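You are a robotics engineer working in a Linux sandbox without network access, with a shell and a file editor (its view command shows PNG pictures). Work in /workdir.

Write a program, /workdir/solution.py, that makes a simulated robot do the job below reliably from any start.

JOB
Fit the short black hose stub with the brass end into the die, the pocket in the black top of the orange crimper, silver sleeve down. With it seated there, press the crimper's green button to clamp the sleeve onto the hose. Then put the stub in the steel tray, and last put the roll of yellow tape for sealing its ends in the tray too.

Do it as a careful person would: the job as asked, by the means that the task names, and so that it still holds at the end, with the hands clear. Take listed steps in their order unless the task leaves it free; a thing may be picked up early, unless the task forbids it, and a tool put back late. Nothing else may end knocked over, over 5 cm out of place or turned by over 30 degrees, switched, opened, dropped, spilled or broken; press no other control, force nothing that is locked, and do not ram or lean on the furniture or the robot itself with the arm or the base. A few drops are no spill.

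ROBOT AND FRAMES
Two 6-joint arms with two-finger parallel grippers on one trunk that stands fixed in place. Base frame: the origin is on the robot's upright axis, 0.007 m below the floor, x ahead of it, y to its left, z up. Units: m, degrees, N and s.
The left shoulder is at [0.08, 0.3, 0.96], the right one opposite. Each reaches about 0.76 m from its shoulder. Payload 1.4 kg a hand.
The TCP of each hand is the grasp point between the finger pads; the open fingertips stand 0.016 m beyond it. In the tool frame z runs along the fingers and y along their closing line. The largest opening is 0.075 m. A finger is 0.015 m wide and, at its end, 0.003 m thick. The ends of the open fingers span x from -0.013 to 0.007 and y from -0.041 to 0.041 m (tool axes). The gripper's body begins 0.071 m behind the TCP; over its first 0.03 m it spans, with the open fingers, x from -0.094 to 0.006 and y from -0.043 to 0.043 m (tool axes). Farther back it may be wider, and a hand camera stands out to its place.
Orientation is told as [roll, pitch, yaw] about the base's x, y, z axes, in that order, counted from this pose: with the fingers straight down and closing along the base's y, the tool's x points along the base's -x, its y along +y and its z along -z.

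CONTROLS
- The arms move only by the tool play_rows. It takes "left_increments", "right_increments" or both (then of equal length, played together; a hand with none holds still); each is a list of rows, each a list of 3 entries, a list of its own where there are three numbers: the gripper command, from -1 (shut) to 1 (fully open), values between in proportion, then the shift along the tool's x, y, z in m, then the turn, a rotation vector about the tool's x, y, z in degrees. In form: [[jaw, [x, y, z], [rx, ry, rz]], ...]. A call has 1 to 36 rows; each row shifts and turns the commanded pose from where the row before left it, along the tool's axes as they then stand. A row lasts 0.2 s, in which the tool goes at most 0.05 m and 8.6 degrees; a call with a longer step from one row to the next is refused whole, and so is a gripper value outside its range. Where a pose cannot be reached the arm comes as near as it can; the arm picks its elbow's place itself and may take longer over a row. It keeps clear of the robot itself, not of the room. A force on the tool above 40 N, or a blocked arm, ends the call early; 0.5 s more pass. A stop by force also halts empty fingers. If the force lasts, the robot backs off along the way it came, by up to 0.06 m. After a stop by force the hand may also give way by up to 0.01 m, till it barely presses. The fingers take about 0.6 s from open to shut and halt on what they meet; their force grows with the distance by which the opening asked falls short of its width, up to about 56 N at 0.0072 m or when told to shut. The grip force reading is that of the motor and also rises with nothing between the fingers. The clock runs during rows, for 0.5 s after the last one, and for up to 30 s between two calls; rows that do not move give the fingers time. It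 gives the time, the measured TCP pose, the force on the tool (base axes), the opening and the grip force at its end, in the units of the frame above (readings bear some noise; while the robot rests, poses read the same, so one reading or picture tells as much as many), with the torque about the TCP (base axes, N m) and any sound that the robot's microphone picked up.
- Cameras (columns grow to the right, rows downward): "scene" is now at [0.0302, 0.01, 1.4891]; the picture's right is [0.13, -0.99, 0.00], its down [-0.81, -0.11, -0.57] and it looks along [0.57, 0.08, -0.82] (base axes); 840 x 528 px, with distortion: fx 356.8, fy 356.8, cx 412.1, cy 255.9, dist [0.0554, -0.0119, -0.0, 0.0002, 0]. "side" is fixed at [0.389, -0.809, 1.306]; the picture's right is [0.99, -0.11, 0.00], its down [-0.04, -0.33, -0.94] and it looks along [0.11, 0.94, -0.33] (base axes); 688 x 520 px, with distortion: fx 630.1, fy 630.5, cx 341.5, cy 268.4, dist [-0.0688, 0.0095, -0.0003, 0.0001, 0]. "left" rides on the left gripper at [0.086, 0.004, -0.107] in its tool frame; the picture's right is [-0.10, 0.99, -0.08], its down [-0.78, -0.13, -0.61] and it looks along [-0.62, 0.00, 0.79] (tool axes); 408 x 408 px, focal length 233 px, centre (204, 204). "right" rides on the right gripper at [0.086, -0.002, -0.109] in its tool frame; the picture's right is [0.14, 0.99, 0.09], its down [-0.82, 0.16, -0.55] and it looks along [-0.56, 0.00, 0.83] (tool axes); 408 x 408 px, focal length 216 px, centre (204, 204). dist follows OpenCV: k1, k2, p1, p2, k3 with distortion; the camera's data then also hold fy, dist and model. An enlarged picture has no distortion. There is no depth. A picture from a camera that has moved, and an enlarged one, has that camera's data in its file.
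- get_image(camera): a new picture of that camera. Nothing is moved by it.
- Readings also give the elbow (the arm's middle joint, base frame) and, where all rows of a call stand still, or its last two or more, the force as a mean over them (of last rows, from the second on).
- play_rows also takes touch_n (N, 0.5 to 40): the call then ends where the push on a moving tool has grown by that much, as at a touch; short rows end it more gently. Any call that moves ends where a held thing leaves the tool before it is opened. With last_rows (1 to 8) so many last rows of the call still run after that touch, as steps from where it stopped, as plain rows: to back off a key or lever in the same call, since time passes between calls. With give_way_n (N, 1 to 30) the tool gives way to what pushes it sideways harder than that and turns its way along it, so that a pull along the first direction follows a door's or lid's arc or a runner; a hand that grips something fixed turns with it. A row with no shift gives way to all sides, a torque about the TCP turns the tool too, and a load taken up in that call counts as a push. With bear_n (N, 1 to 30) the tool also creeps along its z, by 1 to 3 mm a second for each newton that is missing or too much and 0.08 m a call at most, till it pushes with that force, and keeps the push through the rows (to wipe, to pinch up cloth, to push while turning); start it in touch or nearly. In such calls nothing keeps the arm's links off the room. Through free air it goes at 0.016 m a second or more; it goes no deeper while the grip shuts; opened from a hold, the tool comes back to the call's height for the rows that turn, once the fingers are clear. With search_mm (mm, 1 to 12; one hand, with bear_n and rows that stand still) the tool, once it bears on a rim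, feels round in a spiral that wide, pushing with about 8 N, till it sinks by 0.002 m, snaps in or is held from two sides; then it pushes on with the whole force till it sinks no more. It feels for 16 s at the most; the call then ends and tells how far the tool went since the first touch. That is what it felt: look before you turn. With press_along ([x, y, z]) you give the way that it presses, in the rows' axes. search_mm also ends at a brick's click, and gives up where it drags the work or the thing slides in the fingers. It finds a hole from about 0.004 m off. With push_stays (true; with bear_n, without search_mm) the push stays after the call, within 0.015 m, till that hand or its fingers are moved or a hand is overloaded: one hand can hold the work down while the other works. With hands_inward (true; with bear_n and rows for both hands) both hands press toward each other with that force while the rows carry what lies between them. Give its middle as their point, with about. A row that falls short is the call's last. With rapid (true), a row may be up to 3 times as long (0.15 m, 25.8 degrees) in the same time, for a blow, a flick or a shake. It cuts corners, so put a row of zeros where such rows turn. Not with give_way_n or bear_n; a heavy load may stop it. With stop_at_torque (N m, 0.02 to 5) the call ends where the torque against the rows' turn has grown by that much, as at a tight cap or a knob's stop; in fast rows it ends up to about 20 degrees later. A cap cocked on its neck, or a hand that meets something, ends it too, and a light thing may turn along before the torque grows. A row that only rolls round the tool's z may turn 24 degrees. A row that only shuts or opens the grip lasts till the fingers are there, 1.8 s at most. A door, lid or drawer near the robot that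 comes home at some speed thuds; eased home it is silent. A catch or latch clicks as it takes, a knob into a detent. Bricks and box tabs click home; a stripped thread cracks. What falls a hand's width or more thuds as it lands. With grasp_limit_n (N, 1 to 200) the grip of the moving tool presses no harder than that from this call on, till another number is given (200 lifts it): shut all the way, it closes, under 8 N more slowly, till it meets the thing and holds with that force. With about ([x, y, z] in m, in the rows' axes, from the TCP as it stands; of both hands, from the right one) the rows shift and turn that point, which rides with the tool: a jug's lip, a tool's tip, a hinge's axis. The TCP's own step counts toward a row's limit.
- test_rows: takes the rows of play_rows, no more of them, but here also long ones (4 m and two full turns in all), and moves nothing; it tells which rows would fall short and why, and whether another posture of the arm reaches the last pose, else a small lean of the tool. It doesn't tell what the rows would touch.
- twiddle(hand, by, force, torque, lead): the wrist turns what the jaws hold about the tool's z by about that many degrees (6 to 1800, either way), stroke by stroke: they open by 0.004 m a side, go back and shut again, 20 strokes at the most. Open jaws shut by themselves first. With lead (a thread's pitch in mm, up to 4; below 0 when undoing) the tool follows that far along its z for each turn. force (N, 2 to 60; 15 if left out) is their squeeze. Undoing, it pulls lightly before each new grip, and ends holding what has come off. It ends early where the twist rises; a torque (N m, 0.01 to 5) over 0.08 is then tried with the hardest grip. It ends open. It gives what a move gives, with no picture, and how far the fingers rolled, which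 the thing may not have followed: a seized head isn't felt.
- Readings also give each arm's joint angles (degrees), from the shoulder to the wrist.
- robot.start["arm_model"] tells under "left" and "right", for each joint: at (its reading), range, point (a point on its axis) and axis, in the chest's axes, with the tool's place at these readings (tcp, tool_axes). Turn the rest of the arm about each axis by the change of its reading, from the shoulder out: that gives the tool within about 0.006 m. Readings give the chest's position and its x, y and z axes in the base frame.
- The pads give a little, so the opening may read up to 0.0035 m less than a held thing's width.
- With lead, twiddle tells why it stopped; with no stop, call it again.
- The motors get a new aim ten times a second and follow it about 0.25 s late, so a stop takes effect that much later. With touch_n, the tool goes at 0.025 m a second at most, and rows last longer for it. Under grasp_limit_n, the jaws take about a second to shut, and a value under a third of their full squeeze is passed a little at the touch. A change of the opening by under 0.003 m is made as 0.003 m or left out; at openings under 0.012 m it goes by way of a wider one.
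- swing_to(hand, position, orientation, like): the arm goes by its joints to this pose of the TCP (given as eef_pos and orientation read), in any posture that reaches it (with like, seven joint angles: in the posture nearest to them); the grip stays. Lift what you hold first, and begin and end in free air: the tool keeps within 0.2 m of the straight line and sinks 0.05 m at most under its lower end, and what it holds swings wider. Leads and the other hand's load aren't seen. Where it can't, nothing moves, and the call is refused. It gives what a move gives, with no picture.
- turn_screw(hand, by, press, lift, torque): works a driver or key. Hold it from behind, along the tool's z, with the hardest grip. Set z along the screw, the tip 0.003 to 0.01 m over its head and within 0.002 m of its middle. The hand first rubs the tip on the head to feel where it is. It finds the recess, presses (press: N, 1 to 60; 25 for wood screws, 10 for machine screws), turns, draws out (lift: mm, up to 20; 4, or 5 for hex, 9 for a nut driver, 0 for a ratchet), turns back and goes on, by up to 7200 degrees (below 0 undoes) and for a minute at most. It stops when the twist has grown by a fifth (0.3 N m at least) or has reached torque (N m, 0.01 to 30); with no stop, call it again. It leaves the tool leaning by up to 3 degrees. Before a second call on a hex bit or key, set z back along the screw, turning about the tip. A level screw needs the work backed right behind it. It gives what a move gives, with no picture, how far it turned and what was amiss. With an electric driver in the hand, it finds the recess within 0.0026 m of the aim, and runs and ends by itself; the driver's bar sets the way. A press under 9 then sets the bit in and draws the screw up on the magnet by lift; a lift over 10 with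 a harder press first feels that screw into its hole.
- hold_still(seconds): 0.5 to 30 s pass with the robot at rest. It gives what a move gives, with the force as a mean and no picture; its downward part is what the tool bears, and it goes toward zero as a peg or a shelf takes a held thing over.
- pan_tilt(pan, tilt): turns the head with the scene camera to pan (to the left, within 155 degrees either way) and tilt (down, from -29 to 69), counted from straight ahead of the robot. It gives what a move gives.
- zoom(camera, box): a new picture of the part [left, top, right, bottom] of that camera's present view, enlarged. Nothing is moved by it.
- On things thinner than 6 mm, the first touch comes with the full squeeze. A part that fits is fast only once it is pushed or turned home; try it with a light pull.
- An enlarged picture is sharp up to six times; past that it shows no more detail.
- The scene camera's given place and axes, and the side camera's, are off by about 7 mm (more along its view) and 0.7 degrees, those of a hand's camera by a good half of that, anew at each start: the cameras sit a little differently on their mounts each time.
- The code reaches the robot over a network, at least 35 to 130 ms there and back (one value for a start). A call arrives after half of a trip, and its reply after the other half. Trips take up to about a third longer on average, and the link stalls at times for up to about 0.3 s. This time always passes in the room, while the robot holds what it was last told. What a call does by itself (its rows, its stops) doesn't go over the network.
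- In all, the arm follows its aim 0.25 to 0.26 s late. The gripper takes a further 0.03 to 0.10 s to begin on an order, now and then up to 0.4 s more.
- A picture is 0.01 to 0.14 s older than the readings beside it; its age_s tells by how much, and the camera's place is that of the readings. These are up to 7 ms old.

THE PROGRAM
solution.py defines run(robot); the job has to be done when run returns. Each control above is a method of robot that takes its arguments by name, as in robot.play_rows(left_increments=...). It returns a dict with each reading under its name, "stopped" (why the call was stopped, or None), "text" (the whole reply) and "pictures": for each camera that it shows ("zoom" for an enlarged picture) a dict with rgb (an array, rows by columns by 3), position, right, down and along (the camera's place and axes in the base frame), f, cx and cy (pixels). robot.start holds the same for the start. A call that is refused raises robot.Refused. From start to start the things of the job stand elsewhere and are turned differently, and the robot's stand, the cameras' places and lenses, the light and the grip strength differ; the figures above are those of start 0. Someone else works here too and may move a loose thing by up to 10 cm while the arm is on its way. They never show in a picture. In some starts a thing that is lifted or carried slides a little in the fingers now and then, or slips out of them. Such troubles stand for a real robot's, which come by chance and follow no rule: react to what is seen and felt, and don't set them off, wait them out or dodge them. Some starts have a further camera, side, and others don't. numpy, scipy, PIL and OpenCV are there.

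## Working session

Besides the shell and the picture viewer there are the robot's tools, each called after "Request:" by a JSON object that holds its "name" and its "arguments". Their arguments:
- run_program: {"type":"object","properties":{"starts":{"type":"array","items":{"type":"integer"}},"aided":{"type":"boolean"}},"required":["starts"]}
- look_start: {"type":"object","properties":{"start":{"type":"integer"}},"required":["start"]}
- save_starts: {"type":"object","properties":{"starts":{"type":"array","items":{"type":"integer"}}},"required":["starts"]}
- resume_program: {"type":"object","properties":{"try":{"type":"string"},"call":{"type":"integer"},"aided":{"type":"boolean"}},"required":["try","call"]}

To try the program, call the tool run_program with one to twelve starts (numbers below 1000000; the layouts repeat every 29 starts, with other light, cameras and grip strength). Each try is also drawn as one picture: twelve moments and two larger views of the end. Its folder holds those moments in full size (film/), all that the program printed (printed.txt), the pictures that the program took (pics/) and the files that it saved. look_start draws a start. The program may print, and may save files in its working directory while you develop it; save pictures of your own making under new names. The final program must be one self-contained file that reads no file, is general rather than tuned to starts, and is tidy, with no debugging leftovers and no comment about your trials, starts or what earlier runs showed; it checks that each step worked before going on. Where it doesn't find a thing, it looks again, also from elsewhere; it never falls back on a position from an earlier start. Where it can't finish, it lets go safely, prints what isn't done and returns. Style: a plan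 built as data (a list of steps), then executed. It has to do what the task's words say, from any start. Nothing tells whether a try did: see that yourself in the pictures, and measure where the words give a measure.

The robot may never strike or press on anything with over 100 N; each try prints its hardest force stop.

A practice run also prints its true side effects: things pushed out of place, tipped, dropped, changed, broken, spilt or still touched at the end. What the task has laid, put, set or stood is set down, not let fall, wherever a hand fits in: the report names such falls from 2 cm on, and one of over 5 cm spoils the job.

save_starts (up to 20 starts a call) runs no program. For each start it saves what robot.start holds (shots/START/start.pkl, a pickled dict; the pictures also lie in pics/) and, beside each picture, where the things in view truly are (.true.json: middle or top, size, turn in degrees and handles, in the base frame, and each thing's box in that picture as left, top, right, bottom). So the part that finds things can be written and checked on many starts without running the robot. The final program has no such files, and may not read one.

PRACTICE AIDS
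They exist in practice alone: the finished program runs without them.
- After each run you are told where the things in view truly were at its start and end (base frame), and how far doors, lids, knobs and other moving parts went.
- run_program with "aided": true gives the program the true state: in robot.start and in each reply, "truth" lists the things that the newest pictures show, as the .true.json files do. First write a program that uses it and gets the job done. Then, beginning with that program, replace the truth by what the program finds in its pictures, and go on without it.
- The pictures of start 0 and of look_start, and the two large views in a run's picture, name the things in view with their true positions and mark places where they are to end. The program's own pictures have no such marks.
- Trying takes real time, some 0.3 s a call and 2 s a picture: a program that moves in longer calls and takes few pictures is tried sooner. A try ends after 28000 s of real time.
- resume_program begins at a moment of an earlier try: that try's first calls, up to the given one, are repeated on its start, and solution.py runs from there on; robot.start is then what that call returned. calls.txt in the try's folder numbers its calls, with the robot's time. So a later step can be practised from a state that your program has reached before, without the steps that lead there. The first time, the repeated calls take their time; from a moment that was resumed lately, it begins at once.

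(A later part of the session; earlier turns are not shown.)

```bash
cd /workdir; mkdir -p v; cat > mont.py <<'E'
import sys,cv2,numpy as np
def mont(files,cols,out,scale=1.0,labels=None):
    ims=[cv2.imread(f) if isinstance(f,str) else f for f in files]
    ims=[cv2.resize(i,None,fx=scale,fy=scale,interpolation=cv2.INTER_AREA if scale<1 else cv2.INTER_CUBIC) for i in ims]
    h=max(i.shape[0] for i in ims);w=max(i.shape[1] for i in ims)
    rows=(len(ims)+cols-1)//cols
    M=np.zeros((rows*h,cols*w,3),np.uint8)
    for k,i in enumerate(ims):
        r,c=divmod(k,cols);M[r*h:r*h+i.shape[0],c*w:c*w+i.shape[1]]=i
        lab=labels[k] if labels else (files[k][-28:] if isinstance(files[k],str) else str(k))
        cv2.putText(M,str(lab),(c*w+3,r*h+14),0,0.45,(0,255,255),1)
    cv2.imwrite(out,M)
if __name__=='__main__':
    mont(sys.argv[4:],int(sys.argv[2]),sys.argv[1],float(sys.argv[3]))
E
python3 mont.py v/a.png 2 1 shots/{1,2,4,11}/pics/000_scene.png; python3 mont.py v/b.png 2 1 shots/{1,2,4,11}/pics/000_side.png
python3 -c "
import pickle,json,glob,numpy as np
for s in range(19):
    d=pickle.load(open(f'shots/{s}/start.pkl','rb'))
    T={}
    for f in glob.glob(f'shots/{s}/pics/*.true.json'):
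        for x in json.load(open(f))['things']: T[x['name']]=x
    b=T['crimp button'];a=np.array(b['axis']);a/=np.linalg.norm(a);R=np.array([a,[-a[1],a[0],0],[0,0,1]])
    o=np.array(b['centre'])
    rel=lambda p:np.round(R@(np.array(p)-o),3)
    print(s,'L',d['left_eef_pos'],'R',d['right_eef_pos'],d['right_orientation'],len(d['pictures']),d['pictures']['scene']['rgb'].shape[:2],d['pictures']['scene']['f'],d['pictures']['right']['rgb'].shape[:2],d['pictures']['right']['f'])
    print('    btn',o,round(np.degrees(np.arctan2(a[1],a[0]))),'stub',rel(T['hydraulic hose stub']['centre']),'jaw',rel(T['crimper jaw']['centre']) if 'crimper jaw' in T else None,'die',rel(T['crimper die']['top']) if 'crimper die' in T else None,'tape',T['electrical tape roll']['centre'] if 'electrical tape roll' in T else None)
"
```

```text
0 L [0.3978, 0.3014, 0.8874] R [0.3046, -0.3021, 0.8839] [-0.2, 0.1, -0.1] 4 (528, 840) 356.8 (408, 408) 215.7
    btn [ 0.6   -0.296  0.923] -5 stub [-0.139  0.157  0.045] jaw [0.099 0.064 0.043] die None tape [0.514, 0.281, 0.896]
1 L [0.3069, 0.3012, 0.8846] R [0.3062, -0.2982, 0.8843] [0.3, -0.2, 0.4] 4 (528, 840) 431.9 (408, 408) 263.5
    btn [ 0.616 -0.15   0.925] 6 stub [-0.14   0.151  0.045] jaw None die None tape [0.484, 0.388, 0.898]
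2 L [0.3971, 0.2999, 0.8843] R [0.3981, -0.3016, 0.8842] [0.1, -0.3, -0.1] 4 (528, 840) 433.0 (408, 408) 229.2
    btn [ 0.736 -0.315  0.914] 6 stub [-0.139  0.157  0.045] jaw [0.1   0.065 0.043] die None tape [0.54, 0.239, 0.887]
3 L [0.3057, 0.2991, 0.885] R [0.3962, -0.3004, 0.8842] [0.4, 0.1, 0.0] 4 (528, 840) 348.0 (408, 408) 255.1
    btn [ 0.638 -0.21   0.908] 3 stub [-0.138  0.156  0.045] jaw [0.099 0.065 0.043] die None tape [0.431, 0.418, 0.882]
4 L [0.3027, 0.3006, 0.8899] R [0.3065, -0.3025, 0.8842] [-0.4, -0.3, 0.0] 4 (528, 840) 387.1 (408, 408) 225.4
    btn [ 0.59  -0.2    0.906] -2 stub [-0.136  0.158  0.045] jaw [0.099 0.065 0.043] die [0.1   0.099 0.024] tape [0.514, 0.402, 0.88]
5 L [0.307, 0.3027, 0.8848] R [0.3061, -0.3026, 0.8843] [-0.4, -0.2, -0.1] 4 (528, 840) 428.0 (408, 408) 238.2
    btn [ 0.604 -0.249  0.921] -3 stub [-0.137  0.154  0.045] jaw [0.099 0.066 0.043] die None tape [0.462, 0.322, 0.894]
6 L [0.3058, 0.2988, 0.8845] R [0.3061, -0.2991, 0.8843] [0.3, -0.2, 0.4] 4 (528, 840) 457.2 (408, 408) 227.3
    btn [ 0.623 -0.192  0.91 ] 1 stub [-0.141  0.152  0.045] jaw None die None tape [0.545, 0.385, 0.884]
7 L [0.3061, 0.298, 0.8844] R [0.3005, -0.2434, 0.8845] [0.6, -0.5, 0.0] 4 (528, 840) 363.6 (408, 408) 250.7
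    btn [ 0.557 -0.313  0.922] -7 stub [-0.14   0.158  0.045] jaw [0.1   0.065 0.043] die [0.1   0.1   0.024] tape [0.512, 0.28, 0.896]
8 L [0.3071, 0.303, 0.8849] R [0.3081, -0.3027, 0.884] [-0.3, -0.6, -0.1] 4 (528, 840) 343.6 (408, 408) 219.3
    btn [ 0.613 -0.199  0.906] 2 stub [-0.141  0.159  0.045] jaw [0.099 0.066 0.043] die [0.099 0.1   0.024] tape [0.445, 0.351, 0.88]
9 L [0.306, 0.2999, 0.8845] R [0.305, -0.3, 0.884] [-0.4, 0.1, 0.5] 4 (528, 840) 321.4 (408, 408) 210.9
    btn [ 0.6   -0.176  0.915] 2 stub [-0.14   0.15   0.045] jaw [0.1   0.065 0.043] die [0.1   0.099 0.024] tape [0.471, 0.437, 0.888]
10 L [0.3976, 0.2996, 0.8858] R [0.3979, -0.3016, 0.8842] [0.1, -0.2, 0.1] 4 (528, 840) 388.0 (408, 408) 210.0
    btn [ 0.672 -0.28   0.924] -5 stub [-0.137  0.151  0.045] jaw [0.1   0.064 0.043] die None tape [0.672, 0.335, 0.897]
11 L [0.2378, 0.4634, 1.0354] R [0.3061, -0.3, 0.8843] [-0.4, -0.2, 0.6] 4 (528, 840) 427.9 (408, 408) 233.7
    btn [ 0.571 -0.154  0.917] 4 stub [-0.137  0.153  0.045] jaw [0.1   0.065 0.043] die [0.099 0.1   0.024] tape [0.363, 0.478, 0.891]
12 L [0.3092, 0.299, 0.8865] R [0.3066, -0.3005, 0.8846] [0.3, -0.3, 0.0] 4 (528, 840) 419.2 (408, 408) 231.7
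    btn [ 0.588 -0.229  0.924] -6 stub [-0.138  0.156  0.045] jaw [0.099 0.066 0.043] die None tape [0.581, 0.385, 0.898]
13 L [0.3077, 0.3025, 0.8859] R [0.3934, -0.3, 0.8846] [0.3, 0.8, 0.1] 4 (528, 840) 371.5 (408, 408) 208.6
    btn [ 0.65  -0.177  0.909] 6 stub [-0.14   0.159  0.045] jaw [0.1   0.065 0.043] die [0.101 0.099 0.024] tape [0.456, 0.39, 0.883]
14 L [0.3934, 0.2974, 0.8881] R [0.3075, -0.3026, 0.8847] [-0.4, -0.5, 0.1] 4 (528, 840) 360.7 (408, 408) 247.0
    btn [ 0.617 -0.262  0.918] -3 stub [-0.14   0.157  0.045] jaw [0.099 0.066 0.043] die None tape [0.464, 0.308, 0.891]
15 L [0.3953, 0.3008, 0.885] R [0.3067, -0.3014, 0.8844] [-0.3, -0.3, 0.2] 4 (528, 840) 384.3 (408, 408) 254.7
    btn [ 0.599 -0.271  0.914] -5 stub [-0.139  0.154  0.045] jaw [0.099 0.066 0.043] die None tape [0.523, 0.336, 0.887]
16 L [0.3041, 0.2997, 0.8852] R [0.3068, -0.3029, 0.8844] [-0.4, -0.3, 0.0] 4 (528, 840) 403.8 (408, 408) 248.5
    btn [ 0.608 -0.189  0.916] -3 stub [-0.139  0.155  0.045] jaw [0.1   0.066 0.043] die None tape [0.479, 0.359, 0.89]
17 L [0.3059, 0.3017, 0.8851] R [0.3063, -0.3026, 0.8846] [-0.4, -0.2, 0.0] 4 (528, 840) 432.5 (408, 408) 245.8
    btn [ 0.563 -0.273  0.925] -3 stub [-0.143  0.158  0.045] jaw [0.099 0.066 0.043] die None tape [0.434, 0.341, 0.898]
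18 L [0.2366, 0.4631, 1.0347] R [0.3061, -0.3024, 0.8844] [-0.4, -0.2, 0.0] 4 (528, 840) 377.5 (408, 408) 251.0
    btn [ 0.59  -0.136  0.924] 3 stub [-0.14   0.157  0.045] jaw None die [0.099 0.1   0.024] tape [0.442, 0.396, 0.897]
```

View /workdir/v/a.png

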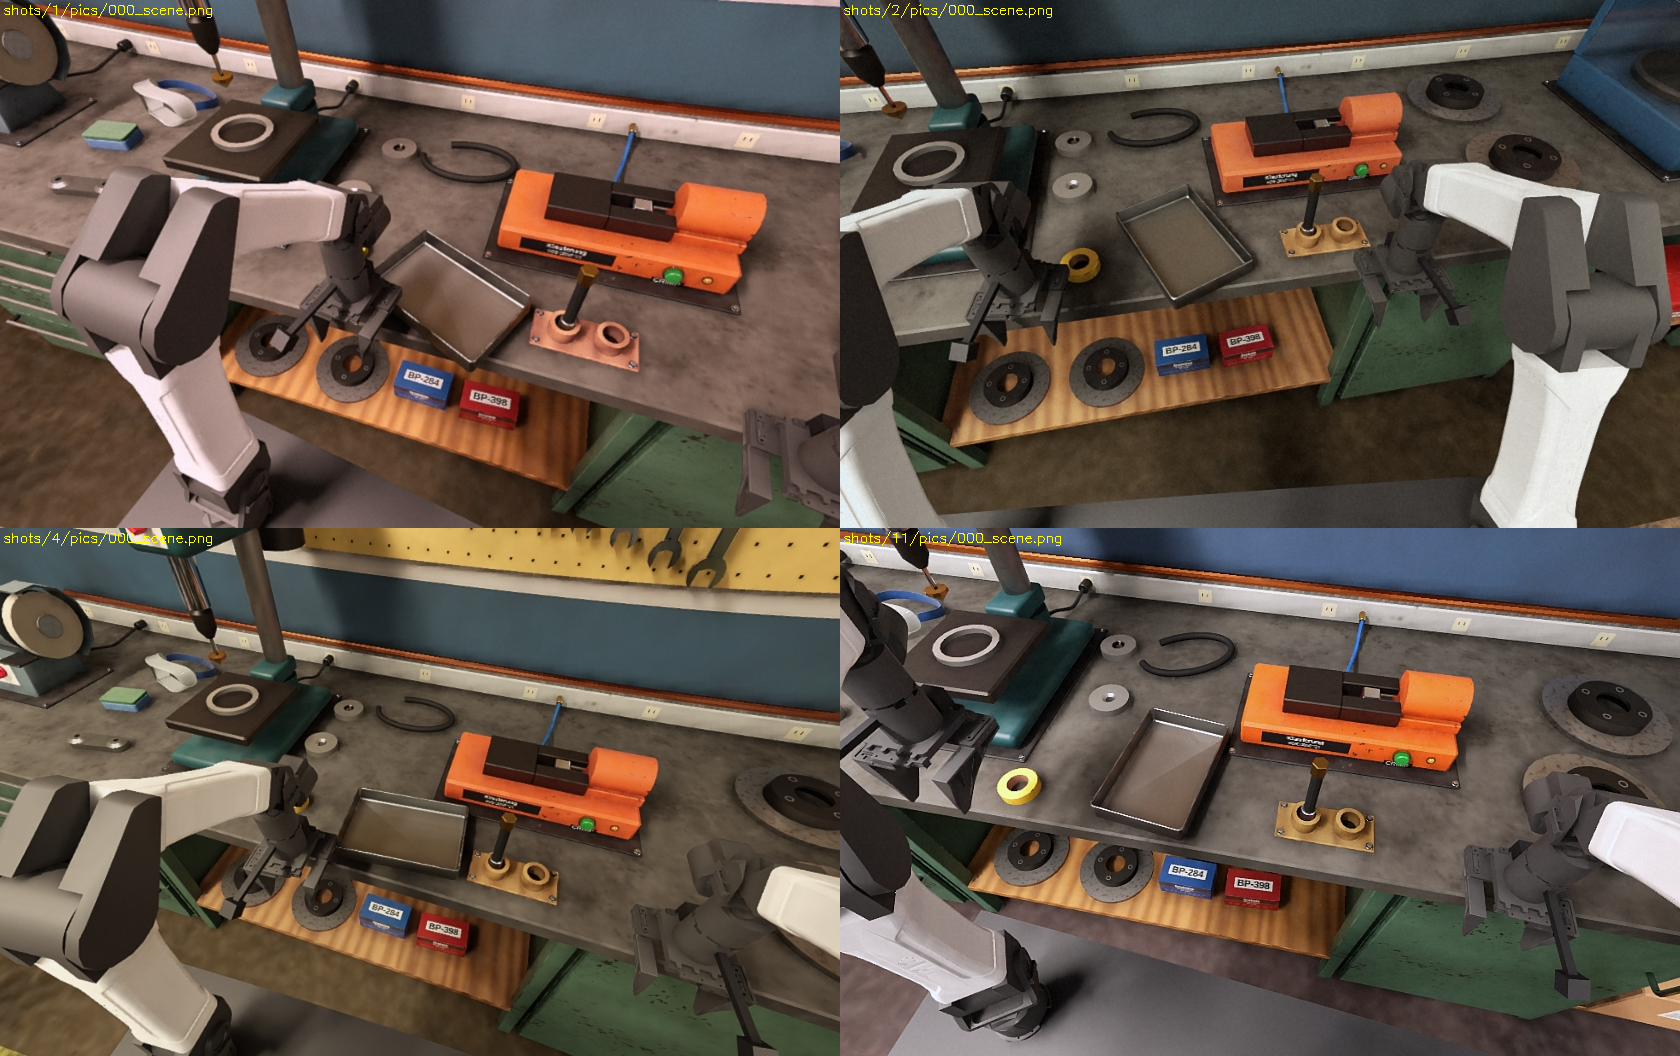

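View /workdir/v/b.png

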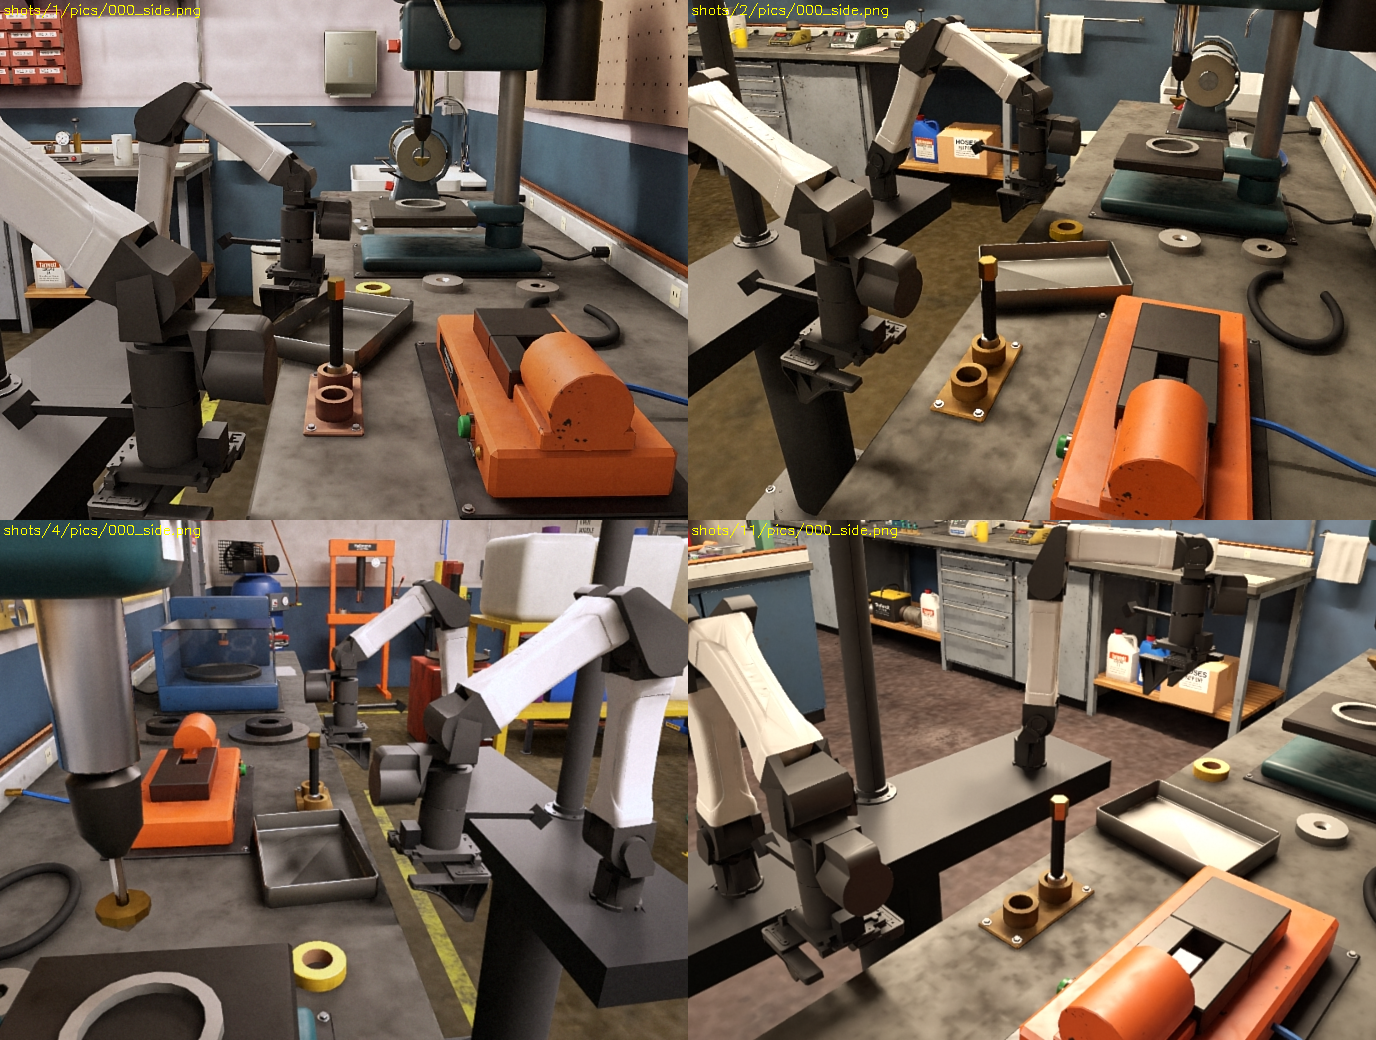

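```bash
cd /workdir; cat > solution.py <<'E'
import numpy as np, pickle
def proj(p,P):
    d=np.array(P)-p['position'];x,y,z=d@p['right'],d@p['down'],d@p['along'];x/=z;y/=z
    k=p.get('dist',np.zeros(5));r2=x*x+y*y;s=1+k[0]*r2+k[1]*r2*r2
    return np.array([p['cx']+p['f']*x*s,p['cy']+p.get('fy',p['f'])*y*s]),z
def run(robot):
    print(robot.start.get('truth'))
    r=robot.play_rows(left_increments=[[1,[0.01,0,-0.04],[0,0,0]]]*5,right_increments=[[1,[0.01,0,-0.04],[0,0,0]]]*5)
    print(r['text']);print(r.keys(),list(r['pictures']))
    r=robot.pan_tilt(pan=-10,tilt=45)
    print(r['text']);print(r.keys(),list(r['pictures']))
    r=robot.get_image(camera='scene')
    print(r['text']);print(r.keys(),list(r['pictures']))
    p=r['pictures']['scene']
    T={t['name']:t for t in r['truth']} if isinstance(r['truth'],list) else {t['name']:t for t in r['truth']['things']}
    b=np.array(T['crimp button']['centre'])
    for P,w in [(b+[.1,.08,.03],.26),(b+[.1,.1,.04],.08),(b,.06),(T['hydraulic hose stub']['centre'],.12),(T['parts tray']['centre'],.2),(T['electrical tape roll']['centre'],.08)]:
        c,z=proj(p,P);h=w*p['f']/z
        r=robot.zoom(camera='scene',box=[int(c[0]-h),int(c[1]-h*.63),int(c[0]+h),int(c[1]+h*.63)])
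        print(r['text']);print({k:(v if k!='rgb' else v.shape) for k,v in r['pictures']['zoom'].items()})
        print(r.get('truth'))
    r=robot.zoom(camera='right',box=[100,150,300,300])
    print(r['text']);print({k:(v if k!='rgb' else v.shape) for k,v in r['pictures']['zoom'].items()})
    r=robot.zoom(camera='scene',box=[400,150,460,300])
    print(r['text']);print({k:(v if k!='rgb' else v.shape) for k,v in r['pictures']['zoom'].items()})
    r=robot.zoom(camera='side',box=[250,250,688,520])
    r=robot.test_rows(right_increments=[[1,[0,0,0],[0,-90,0]],[1,[0,0,0.6],[0,0,0]]])
    print(r)
E
```

```text
(no output)
```

Request:
{"name": "run_program", "arguments": {"starts": [11], "aided": true}}

```text
start 11: the program crashed; ended at 3 s after 9 calls; force stops 0; side effects: none; picture: runs/002_start11/film.png
truly, at the start (base frame, m): hydraulic hose stub middle [0.424, -0.011, 0.962], turned -74.0 degrees; crimper die top [0.663, -0.047, 0.941], turned -86.0 degrees; crimp button middle [0.571, -0.154, 0.917], slid to -0.0 (shut 0.0, open 0.004); parts tray middle [0.459, 0.246, 0.899], turned -3.0 degrees; electrical tape roll middle [0.363, 0.478, 0.891], turned -151.0 degrees; rusty brake rotor middle [0.575, -0.481, 0.899], turned 138.0 degrees; drill chuck middle [0.556, 0.647, 1.173], turned to 0.0 degrees (shut 0.0, open 360.0); wheel spacer middle [0.604, 0.421, 0.889], turned 64.0 degrees; crimper jaw middle [0.666, -0.082, 0.96], slid to 0.0 (shut 0.0, open 0.018)
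truly, at the end (base frame, m): hydraulic hose stub middle [0.424, -0.011, 0.962], turned -74.0 degrees; crimper die top [0.663, -0.047, 0.941], turned -86.0 degrees; crimp button middle [0.571, -0.154, 0.917], slid to -0.0 (shut 0.0, open 0.004); parts tray middle [0.459, 0.246, 0.899], turned -3.0 degrees; electrical tape roll middle [0.363, 0.478, 0.891], turned -151.0 degrees; rusty brake rotor middle [0.575, -0.481, 0.899], turned 138.0 degrees; drill chuck middle [0.556, 0.647, 1.173], turned to 0.0 degrees (shut 0.0, open 360.0); wheel spacer middle [0.604, 0.421, 0.889], turned 64.0 degrees; crimper jaw middle [0.666, -0.082, 0.96], slid to 0.0 (shut 0.0, open 0.018)
truly, parts that move: crimp button slides from 0 (shut) to 4 (open) mm: -0 at the start, -0 to -0 on the way, -0 at the end; drill chuck turns from 0 (shut) to 360 (open) degrees: 0 at the start, 0 to 0 on the way, 0 at the end; crimper jaw slides from 0 (shut) to 18 (open) mm: 0 at the start, 0 to 0 on the way, 0 at the end
4, 0.421, 0.889], 'size': [0.08, 0.08, 0.016], 'yaw': 64.0, 'tilt': 0, 'foot_top_z': [0.881, 0.897]}, {'name': 'crimper jaw', 'centre': [0.666, -0.082, 0.96], 'moves': 'slides', 'axis': [-0.07, 1.0, 0.0], 'now': 0.0, 'shut_open': [0.0, 0.018]}]
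3.36 times; it has an f, cx and cy of its own
{'position': array([ 0.0398, -0.0151,  1.5034]), 'right': array([-0.174 , -0.9847,  0.    ]), 'down': array([-0.6955,  0.1229, -0.7079]), 'along': array([ 0.6971, -0.1232, -0.7063]), 'f': 1435.7, 'cx': 1107.1, 'cy': -88.4, 'age_s': 0.039, 'rgb': (526, 840, 3)}
[{'name': 'hydraulic hose stub', 'centre': [0.424, -0.011, 0.962], 'size': [0.024, 0.024, 0.15], 'yaw': -74.0, 'tilt': 0, 'foot_top_z': [0.887, 1.037]}, {'name': 'crimper die', 'top': [0.663, -0.047, 0.941], 'size': [0.034, 0.034], 'yaw': -86.0}, {'name': 'crimp button', 'centre': [0.571, -0.154, 0.917], 'handles': [[0.566, -0.154, 0.917]], 'moves': 'slides', 'axis': [1.0, 0.07, 0.0], 'now': -0.0, 'shut_open': [0.0, 0.004]}, {'name': 'parts tray', 'centre': [0.459, 0.246, 0.899], 'size': [0.24, 0.16, 0.035], 'yaw': -3.0, 'tilt': 0, 'foot_top_z': [0.881, 0.916]}, {'name': 'electrical tape roll', 'centre': [0.363, 0.478, 0.891], 'size': [0.066, 0.066, 0.019], 'yaw': -151.0, 'tilt': 0, 'foot_top_z': [0.881, 0.9]}, {'name': 'rusty brake rotor', 'centre': [0.575, -0.481, 0.899], 'size': [0.23, 0.23, 0.036], 'yaw': 138.0, 'tilt': 0, 'foot_top_z': [0.881, 0.917]}, {'name': 'drill chuck', 'centre': [0.556, 0.647, 1.173], 'moves': 'turns', 'axis': [0.0, 0.0, 1.0], 'pivot': [0.556, 0.647, 1.181], 'now': 0.0, 'shut_open': [0.0, 360.0]}, {'name': 'wheel spacer', 'centre': [0.604, 0.421, 0.889], 'size': [0.08, 0.08, 0.016], 'yaw': 64.0, 'tilt': 0, 'foot_top_z': [0.881, 0.897]}, {'name': 'crimper jaw', 'centre': [0.666, -0.082, 0.96], 'moves': 'slides', 'axis': [-0.07, 1.0, 0.0], 'now': 0.0, 'shut_open': [0.0, 0.018]}]
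Traceback (most recent call last):
  File "solution.py", line 19, in run
    r=robot.zoom(camera='scene',box=[int(c[0]-h),int(c[1]-h*.63),int(c[0]+h),int(c[1]+h*.63)])
Refused: -55 is not a number from 0 to 840
```

Request:
{"name": "save_starts", "arguments": {"starts": [29,31,60,89,39,68,40,42]}}

```text
shots/29: start.pkl, pics/000_scene.true.json, pics/000_right.true.json, pics/000_left.true.json, pics/000_side.true.json
shots/31: start.pkl, pics/000_scene.true.json, pics/000_right.true.json, pics/000_left.true.json, pics/000_side.true.json
shots/60: start.pkl, pics/000_scene.true.json, pics/000_right.true.json, pics/000_left.true.json, pics/000_side.true.json
shots/89: start.pkl, pics/000_scene.true.json, pics/000_right.true.json, pics/000_left.true.json, pics/000_side.true.json
shots/39: start.pkl, pics/000_scene.true.json, pics/000_right.true.json, pics/000_left.true.json, pics/000_side.true.json
shots/68: start.pkl, pics/000_scene.true.json, pics/000_right.true.json, pics/000_left.true.json, pics/000_side.true.json
shots/40: start.pkl, pics/000_scene.true.json, pics/000_right.true.json, pics/000_left.true.json, pics/000_side.true.json
shots/42: start.pkl, pics/000_scene.true.json, pics/000_right.true.json, pics/000_left.true.json, pics/000_side.true.json
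```

```bash
cd /workdir; ls runs/002_start11 runs/002_start11/pics; cat runs/002_start11/calls.txt; grep -v "^\[{'name" runs/002_start11/printed.txt | cut -c1-700 | head -70
python3 -c "
import pickle,json,glob,numpy as np
for s in [0,29,2,31,60,89,10,39,68,11,40,13,42]:
    d=pickle.load(open(f'shots/{s}/start.pkl','rb'))
    T={}
    for f in glob.glob(f'shots/{s}/pics/*.true.json'):
        for x in json.load(open(f))['things']: T[x['name']]=x
    b=T['crimp button'];a=np.array(b['axis']);a/=np.linalg.norm(a);R=np.array([a,[-a[1],a[0],0],[0,0,1]])
    o=np.array(b['centre']);die=o+R.T@[.1,.1,.024]
    print(s,o,die.round(3),round(np.hypot(die[0]-.06,die[1]+.3),3),T['hydraulic hose stub']['centre'],T['parts tray']['centre'],T['parts tray']['yaw'],T['electrical tape roll']['centre'])
"; python3 mont.py v/a.png 2 1 runs/002_start11/pics/*zoom.png
```

```text
runs/002_start11:
calls.txt
film
film.png
pics
printed.txt
solution.py

runs/002_start11/pics:
000_left.json
000_left.png
000_right.json
000_right.png
000_scene.json
000_scene.png
000_side.json
000_side.png
003_scene.json
003_scene.png
004_zoom.json
004_zoom.png
005_zoom.json
005_zoom.png
006_zoom.json
006_zoom.png
007_zoom.json
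007_zoom.png
008_zoom.json
008_zoom.png
1 0.8 s play_rows
2 2.2 s pan_tilt
3 2.3 s get_image
4 2.4 s zoom
5 2.6 s zoom
6 2.7 s zoom
7 2.8 s zoom
8 3.0 s zoom
time_s: 0.8
left_eef_pos: [0.2374, 0.4634, 1.0355]
left_orientation: [0.5, -0.2, 0.0]
left_force: [-0.4, -0.5, -0.6]
left_wrist_torque: [0.06, -0.02, 0.0]
left_gripper_width: 0.0749
left_grasp_force: 0.1
left_joint angles: [-36.3, 1.4, 0.0, 90.5, 87.6, 90.3, -36.2]
left_elbow: [0.0808, 0.3158, 1.224]
left hand out of reach, approached as far as the arm can: row 1 (row 1: joint 4 at its end (1 is at the shoulder); short by 0.039 m and 0.0 degrees)
right_eef_pos: [0.2936, -0.2997, 0.9201]
right_orientation: [-0.4, 0.4, 0.6]
right_force: [0.1, 0.9, -2.9]
right_wrist_torque: [0.01, -0.05, 0.0]
right_gripper_width: 0.0749
right_grasp_force: 0.1
right_joint angles: [0.4, 3.2, 0.0, 115.1, 62.0, 90.4, -0.2]
right_elbow: [0.0952, -0.3001, 1.224]
left joints allow a turn about the tool's z of: [60.0, -150.0]
right joints allow a turn about the tool's z of: [120.0, -120.0]
chest position: [-0.0001, 0.0, 0.9601]
chest axes: [[1.0, 0.0, 0.0], [0.0, 1.0, 0.0], [0.0, 0.0, 1.0]]
head pan, tilt: [14.7, 52.7]
dict_keys(['stopped', 'text', 'time_s', 'left_eef_pos', 'left_orientation', 'left_force', 'left_wrist_torque', 'left_gripper_width', 'left_grasp_force', 'left_joint angles', 'left_elbow', 'left hand out of reach, approached as far as the arm can', 'right_eef_pos', 'right_orientation', 'right_force', 'right_wrist_torque', 'right_gripper_width', 'right_grasp_force', 'right_joint angles', 'right_elbow', "left joints allow a turn about the tool's z of", "right joints allow a turn about the tool's z of", 'chest position', 'chest axes', 'head pan, tilt', 'truth', 'pictures']) []
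time_s: 2.2
left_eef_pos: [0.2375, 0.4635, 1.0355]
left_orientation: [0.5, -0.2, 0.0]
left_force: [0.5, -0.6, -0.9]
left_wrist_torque: [0.04, -0.04, -0.01]
left_gripper_width: 0.0749
left_grasp_force: 0.0
left_joint angles: [-36.3, 1.4, 0.0, 90.5, 87.6, 90.3, -36.2]
left_elbow: [0.0808, 0.3158, 1.224]
right_eef_pos: [0.2936, -0.2995, 0.92]
right_orientation: [-0.4, 0.4, 0.6]
right_force: [0.2, 0.1, -1.6]
right_wrist_torque: [-0.01, -0.03, -0.02]
right_gripper_width: 0.0749
right_grasp_force: 0.1
right_joint angles: [0.4, 3.2, 0.0, 115.1, 62.0, 90.4, -0.2]
right_elbow: [0.0952, -0.3001, 1.224]
chest position: [-0.0001, 0.0, 0.9601]
chest axes: [[1.0, 0.0, 0.0], [0.0, 1.0, 0.0], [0.0, 0.0, 1.0]]
head pan, tilt: [-10.0, 44.9]
dict_keys(['stopped', 'text', 'time_s', 'left_eef_pos', 'left_orientation', 'left_force', 'left_wrist_torque', 'left_gripper_width', 'left_grasp_force', 'left_joint angles', 'left_elbow', 'right_eef_pos', 'right_orientation', 'right_force', 'right_wrist_torque', 'right_gripper_width', 'right_grasp_force', 'right_joint angles', 'right_elbow', 'chest position', 'chest axes', 'head pan, tilt', 'truth', 'pictures']) []
taken
dict_keys(['stopped', 'text', 'taken', 'truth', 'pictures']) ['scene']
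3.15 times; it has an f, cx and cy of its own
{'position': array([ 0.0398, -0.0151,  1.5034]), 'right': array([-0.174 , -0.9848,  0.    ]), 'down': array([-0.6955,  0.1229, -0.7079]), 'along': array([ 0.6971, -0.1232, -0.7063]), 'f': 1347.8, 'cx': 503.3, 'cy': 347.4, 'age_s': 0.022, 'rgb': (526, 840, 3)}
10.11 times; it has an f, cx and cy of its own
{'position': array([ 0.0398, -0.0151,  1.5034]), 'right': array([-0.174 , -0.9847,  0.    ]), 'down': array([-0.6955,  0.1229, -0.7079]), 'along': array([ 0.6971, -0.1232, -0.7063]), 'f': 4328.2, 'cx': 796.6, 'cy': 560.2, 'age_s': 0.018, 'rgb': (526, 840, 3)}
13.13 times; it has an f, cx and cy of its own
{'position': array([ 0.0398, -0.0151,  1.5034]), 'right': array([-0.174 , -0.9847,  0.    ]), 'down': array([-0.6955,  0.1229, -0.7079]), 'along': array([ 0.6971, -0.1232, -0.7063]), 'f': 5616.5, 'cx': 115.1, 'cy': 71.0, 'age_s': 0.037, 'rgb': (526, 840, 3)}
5.31 times; it has an f, cx and cy of its own
{'position': array([ 0.0398, -0.0151,  1.5034]), 'right': array([-0.174 , -0.9847,  0.    ]), 'down': array([-0.6955,  0.1229, -0.7079]), 'along': array([ 0.6971, -0.1232, -0.7063]), 'f': 2274.1, 'cx': 667.7, 'cy': -141.4, 'age_s': 0.043, 'rgb': (526, 840, 3)}
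3.36 times; it has an f, cx and cy of its own
{'position': array([ 0.0398, -0.0151,  1.5034]), 'right': array([-0.174 , -0.9847,  0.    ]), 'down': array([-0.6955,  0.1229, -0.7079]), 'along': array([ 0.6971, -0.1232, -0.7063]), 'f': 1435.7, 'cx': 1107.1, 'cy': -88.4, 'age_s': 0.039, 'rgb': (526, 840, 3)}
Traceback (most recent call last):
  File "solution.py", line 19, in run
    r=robot.zoom(camera='scene',box=[int(c[0]-h),int(c[1]-h*.63),int(c[0]+h),int(c[1]+h*.63)])
Refused: -55 is not a number from 0 to 840
0 [ 0.6   -0.296  0.923] [ 0.708 -0.204  0.947] 0.655 [0.474, -0.128, 0.968] [0.499, 0.127, 0.904] -7.0 [0.514, 0.281, 0.896]
29 [ 0.6   -0.296  0.923] [ 0.708 -0.204  0.947] 0.655 [0.474, -0.128, 0.968] [0.499, 0.127, 0.904] -7.0 [0.514, 0.281, 0.896]
2 [ 0.736 -0.315  0.914] [ 0.824 -0.205  0.938] 0.77 [0.58, -0.174, 0.959] [0.579, 0.058, 0.895] -151.0 [0.54, 0.239, 0.887]
31 [ 0.736 -0.315  0.914] [ 0.824 -0.205  0.938] 0.77 [0.58, -0.174, 0.959] [0.579, 0.058, 0.895] -151.0 [0.54, 0.239, 0.887]
60 [ 0.736 -0.315  0.914] [ 0.824 -0.205  0.938] 0.77 [0.58, -0.174, 0.959] [0.579, 0.058, 0.895] -151.0 [0.54, 0.239, 0.887]
89 [ 0.736 -0.315  0.914] [ 0.824 -0.205  0.938] 0.77 [0.58, -0.174, 0.959] [0.579, 0.058, 0.895] -151.0 [0.54, 0.239, 0.887]
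10 [ 0.672 -0.28   0.924] [ 0.781 -0.189  0.948] 0.729 [0.549, -0.117, 0.969] [0.56, 0.088, 0.905] -82.0 [0.672, 0.335, 0.897]
39 [ 0.672 -0.28   0.924] [ 0.781 -0.189  0.948] 0.729 [0.549, -0.117, 0.969] [0.56, 0.088, 0.905] -82.0 [0.672, 0.335, 0.897]
68 [ 0.672 -0.28   0.924] [ 0.781 -0.189  0.948] 0.729 [0.549, -0.117, 0.969] [0.56, 0.088, 0.905] -82.0 [0.672, 0.335, 0.897]
11 [ 0.571 -0.154  0.917] [ 0.664 -0.047  0.941] 0.655 [0.424, -0.011, 0.962] [0.459, 0.246, 0.899] -3.0 [0.363, 0.478, 0.891]
40 [ 0.571 -0.154  0.917] [ 0.664 -0.047  0.941] 0.655 [0.424, -0.011, 0.962] [0.459, 0.246, 0.899] -3.0 [0.363, 0.478, 0.891]
13 [ 0.65  -0.177  0.909] [ 0.738 -0.067  0.933] 0.717 [0.493, -0.034, 0.954] [0.508, 0.185, 0.891] 94.0 [0.456, 0.39, 0.883]
42 [ 0.65  -0.177  0.909] [ 0.738 -0.067  0.933] 0.717 [0.493, -0.034, 0.954] [0.508, 0.185, 0.891] 94.0 [0.456, 0.39, 0.883]
```

View /workdir/v/a.png

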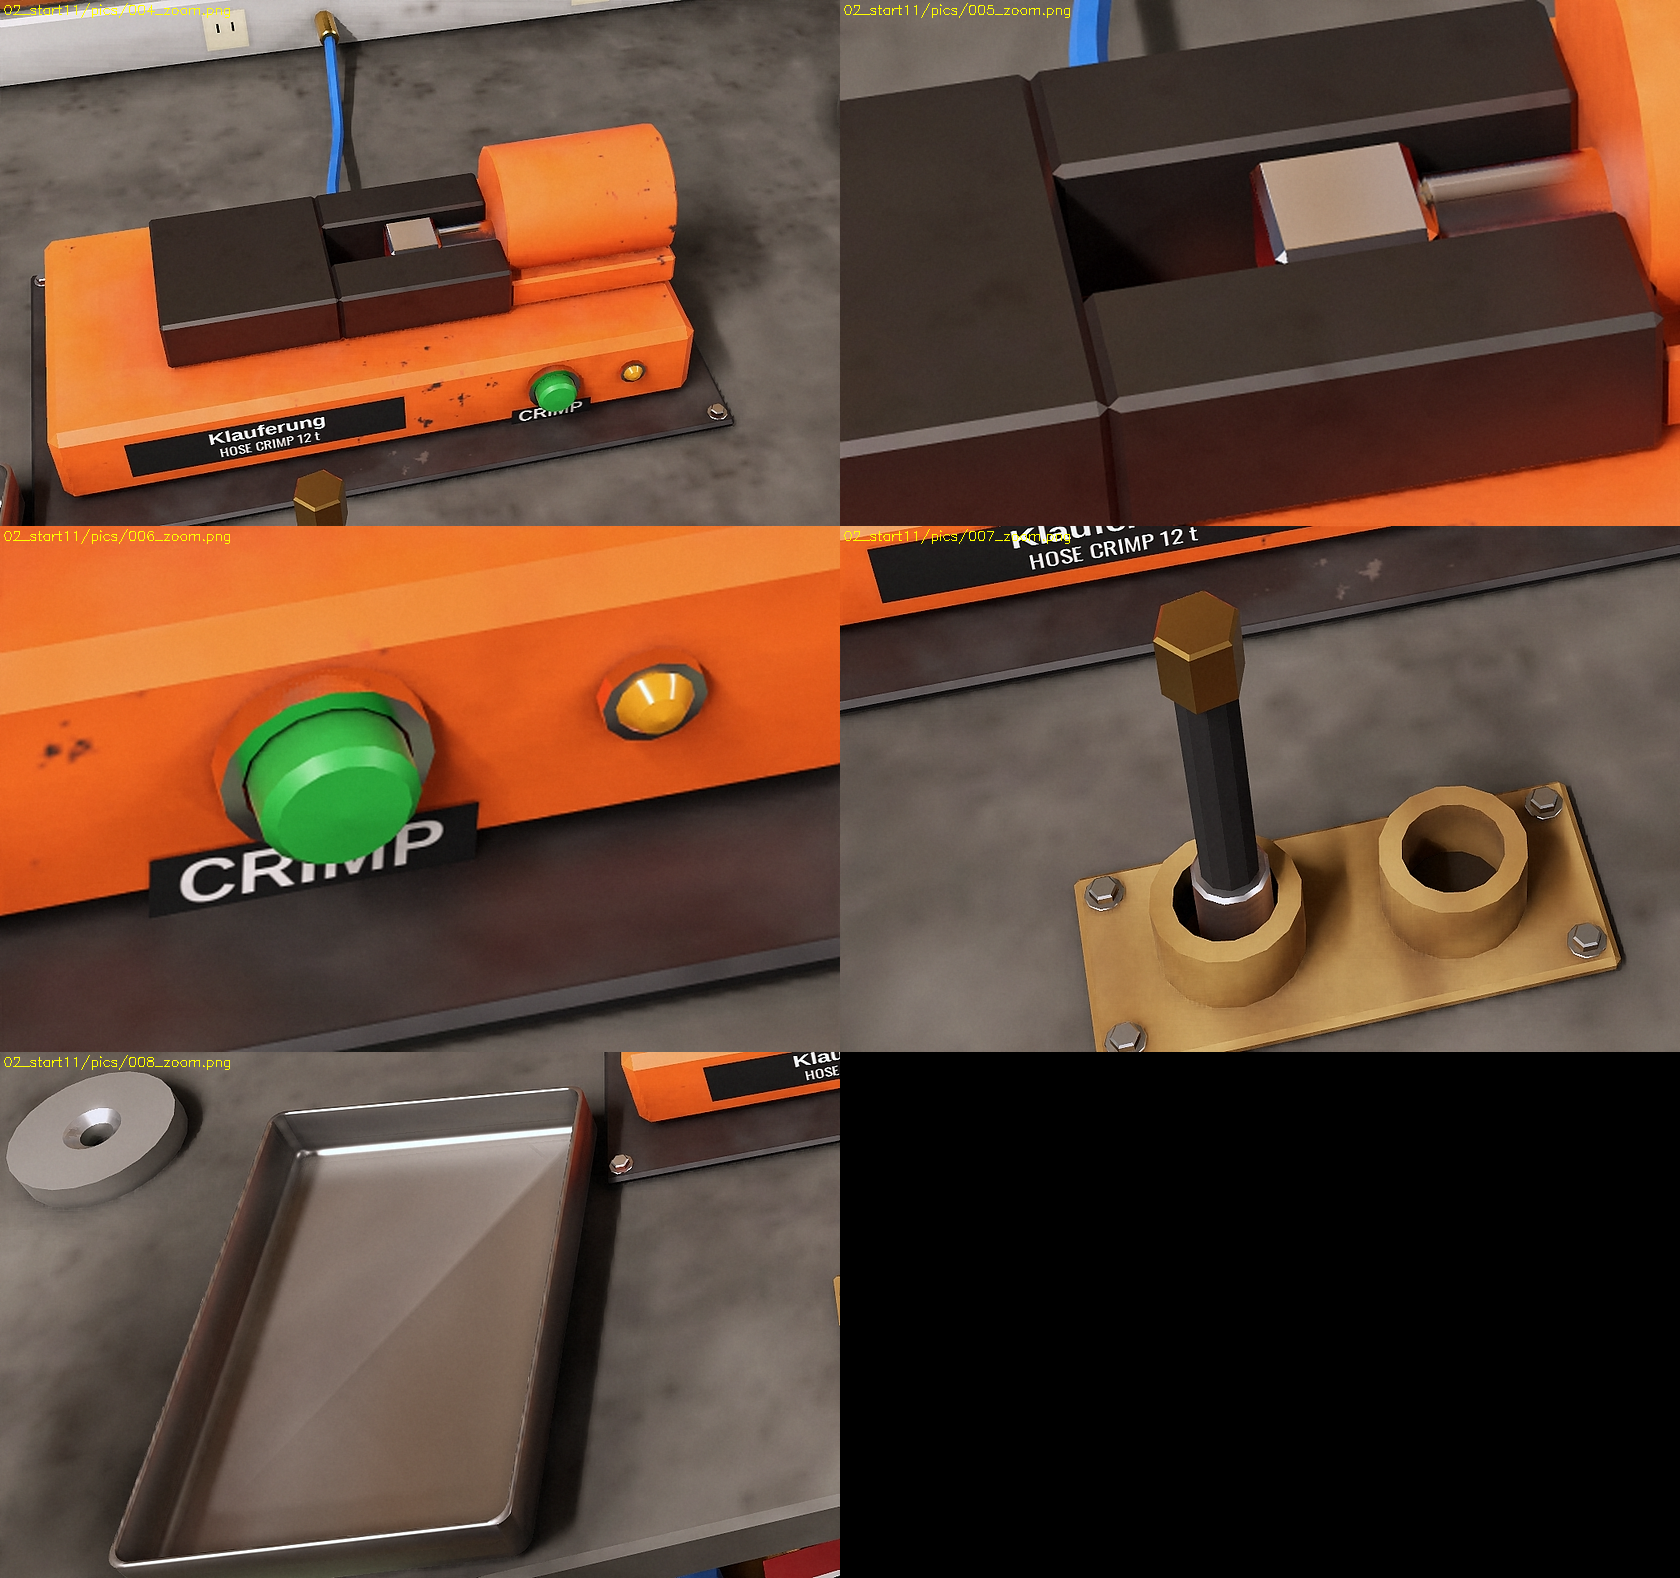

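```bash
cd /workdir; cat > kin0.py <<'E'
import numpy as np,pickle
from scipy.spatial.transform import Rotation as Ro
np.set_printoptions(precision=4,suppress=True,linewidth=160)
def fk(m,q):
    R=np.eye(3);t=np.zeros(3);pts=[];ax=[]
    for i in range(7):
        a=np.array(m['axis'][i]);p=np.array(m['point'][i])
        pts.append(R@p+t);ax.append(R@a)
        Ri=Ro.from_rotvec(a*np.radians(q[i]-m['at'][i])).as_matrix()
        t=t+R@(p-Ri@p);R=R@Ri
    return R@np.array(m['tcp'])+t,R@np.array(m['tool_axes']).T,np.array(pts),np.array(ax)
if __name__=='__main__':
  for s in (0,11):
    d=pickle.load(open(f'shots/{s}/start.pkl','rb'))
    for h in ('left','right'):
        p,R,pts,ax=fk(d['arm_model'][h],[0,0,0,90,0,90,0])
        print(h,p);print(R);print(np.c_[pts,ax])
E
python3 kin0.py
```

```text
left [0.5653 0.3    0.28  ]
[[-0.0001 -0.      1.    ]
 [-0.0001  1.      0.    ]
 [-1.     -0.     -0.    ]]
[[ 0.06    0.3    -0.0409  0.      0.     -1.    ]
 [ 0.08    0.3     0.     -0.0001  1.      0.    ]
 [ 0.08    0.3     0.      0.      0.      0.    ]
 [ 0.08    0.3     0.264  -0.0001  1.      0.    ]
 [ 0.325   0.3     0.324  -0.0001  1.      0.    ]
 [ 0.3991  0.3     0.3635  0.     -0.      1.    ]
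 [ 0.4344  0.3001  0.324  -1.     -0.      0.    ]]
right [ 0.5653 -0.3     0.28  ]
[[ 0.0001  0.0001  1.    ]
 [ 0.      1.     -0.0001]
 [-1.      0.      0.0001]]
[[ 0.06   -0.3    -0.0409  0.      0.      1.    ]
 [ 0.08   -0.3     0.     -0.      1.      0.    ]
 [ 0.08   -0.3     0.      0.      0.      0.    ]
 [ 0.08   -0.3     0.2639 -0.      1.     -0.    ]
 [ 0.325  -0.2999  0.3241 -0.      1.      0.    ]
 [ 0.3991 -0.3     0.3636  0.      0.     -1.    ]
 [ 0.4343 -0.3     0.3241  1.     -0.0001  0.0001]]
left [0.5653 0.3    0.2801]
[[ 0.0001  0.0001  1.    ]
 [-0.0001  1.     -0.0001]
 [-1.     -0.      0.0001]]
[[ 0.06    0.3    -0.0409  0.      0.     -1.    ]
 [ 0.08    0.3     0.      0.0001  1.      0.    ]
 [ 0.08    0.3     0.      0.      0.      0.    ]
 [ 0.08    0.3     0.264   0.0001  1.      0.    ]
 [ 0.325   0.3     0.324   0.0001  1.      0.    ]
 [ 0.3989  0.3     0.3635 -0.0001  0.0001  1.    ]
 [ 0.4343  0.3     0.324  -1.      0.0001 -0.0001]]
right [ 0.5653 -0.3001  0.2801]
[[ 0.0001  0.0001  1.    ]
 [-0.0001  1.     -0.0001]
 [-1.0001 -0.0001  0.0001]]
[[ 0.06   -0.3    -0.0409  0.      0.      1.    ]
 [ 0.08   -0.3    -0.      0.0001  1.      0.    ]
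 [ 0.08   -0.3    -0.      0.      0.      0.    ]
 [ 0.08   -0.3     0.264   0.0001  1.      0.    ]
 [ 0.325  -0.3     0.324   0.0001  1.     -0.    ]
 [ 0.399  -0.3     0.3636  0.0001 -0.     -1.    ]
 [ 0.4343 -0.3     0.3241  1.     -0.0001  0.0001]]
```

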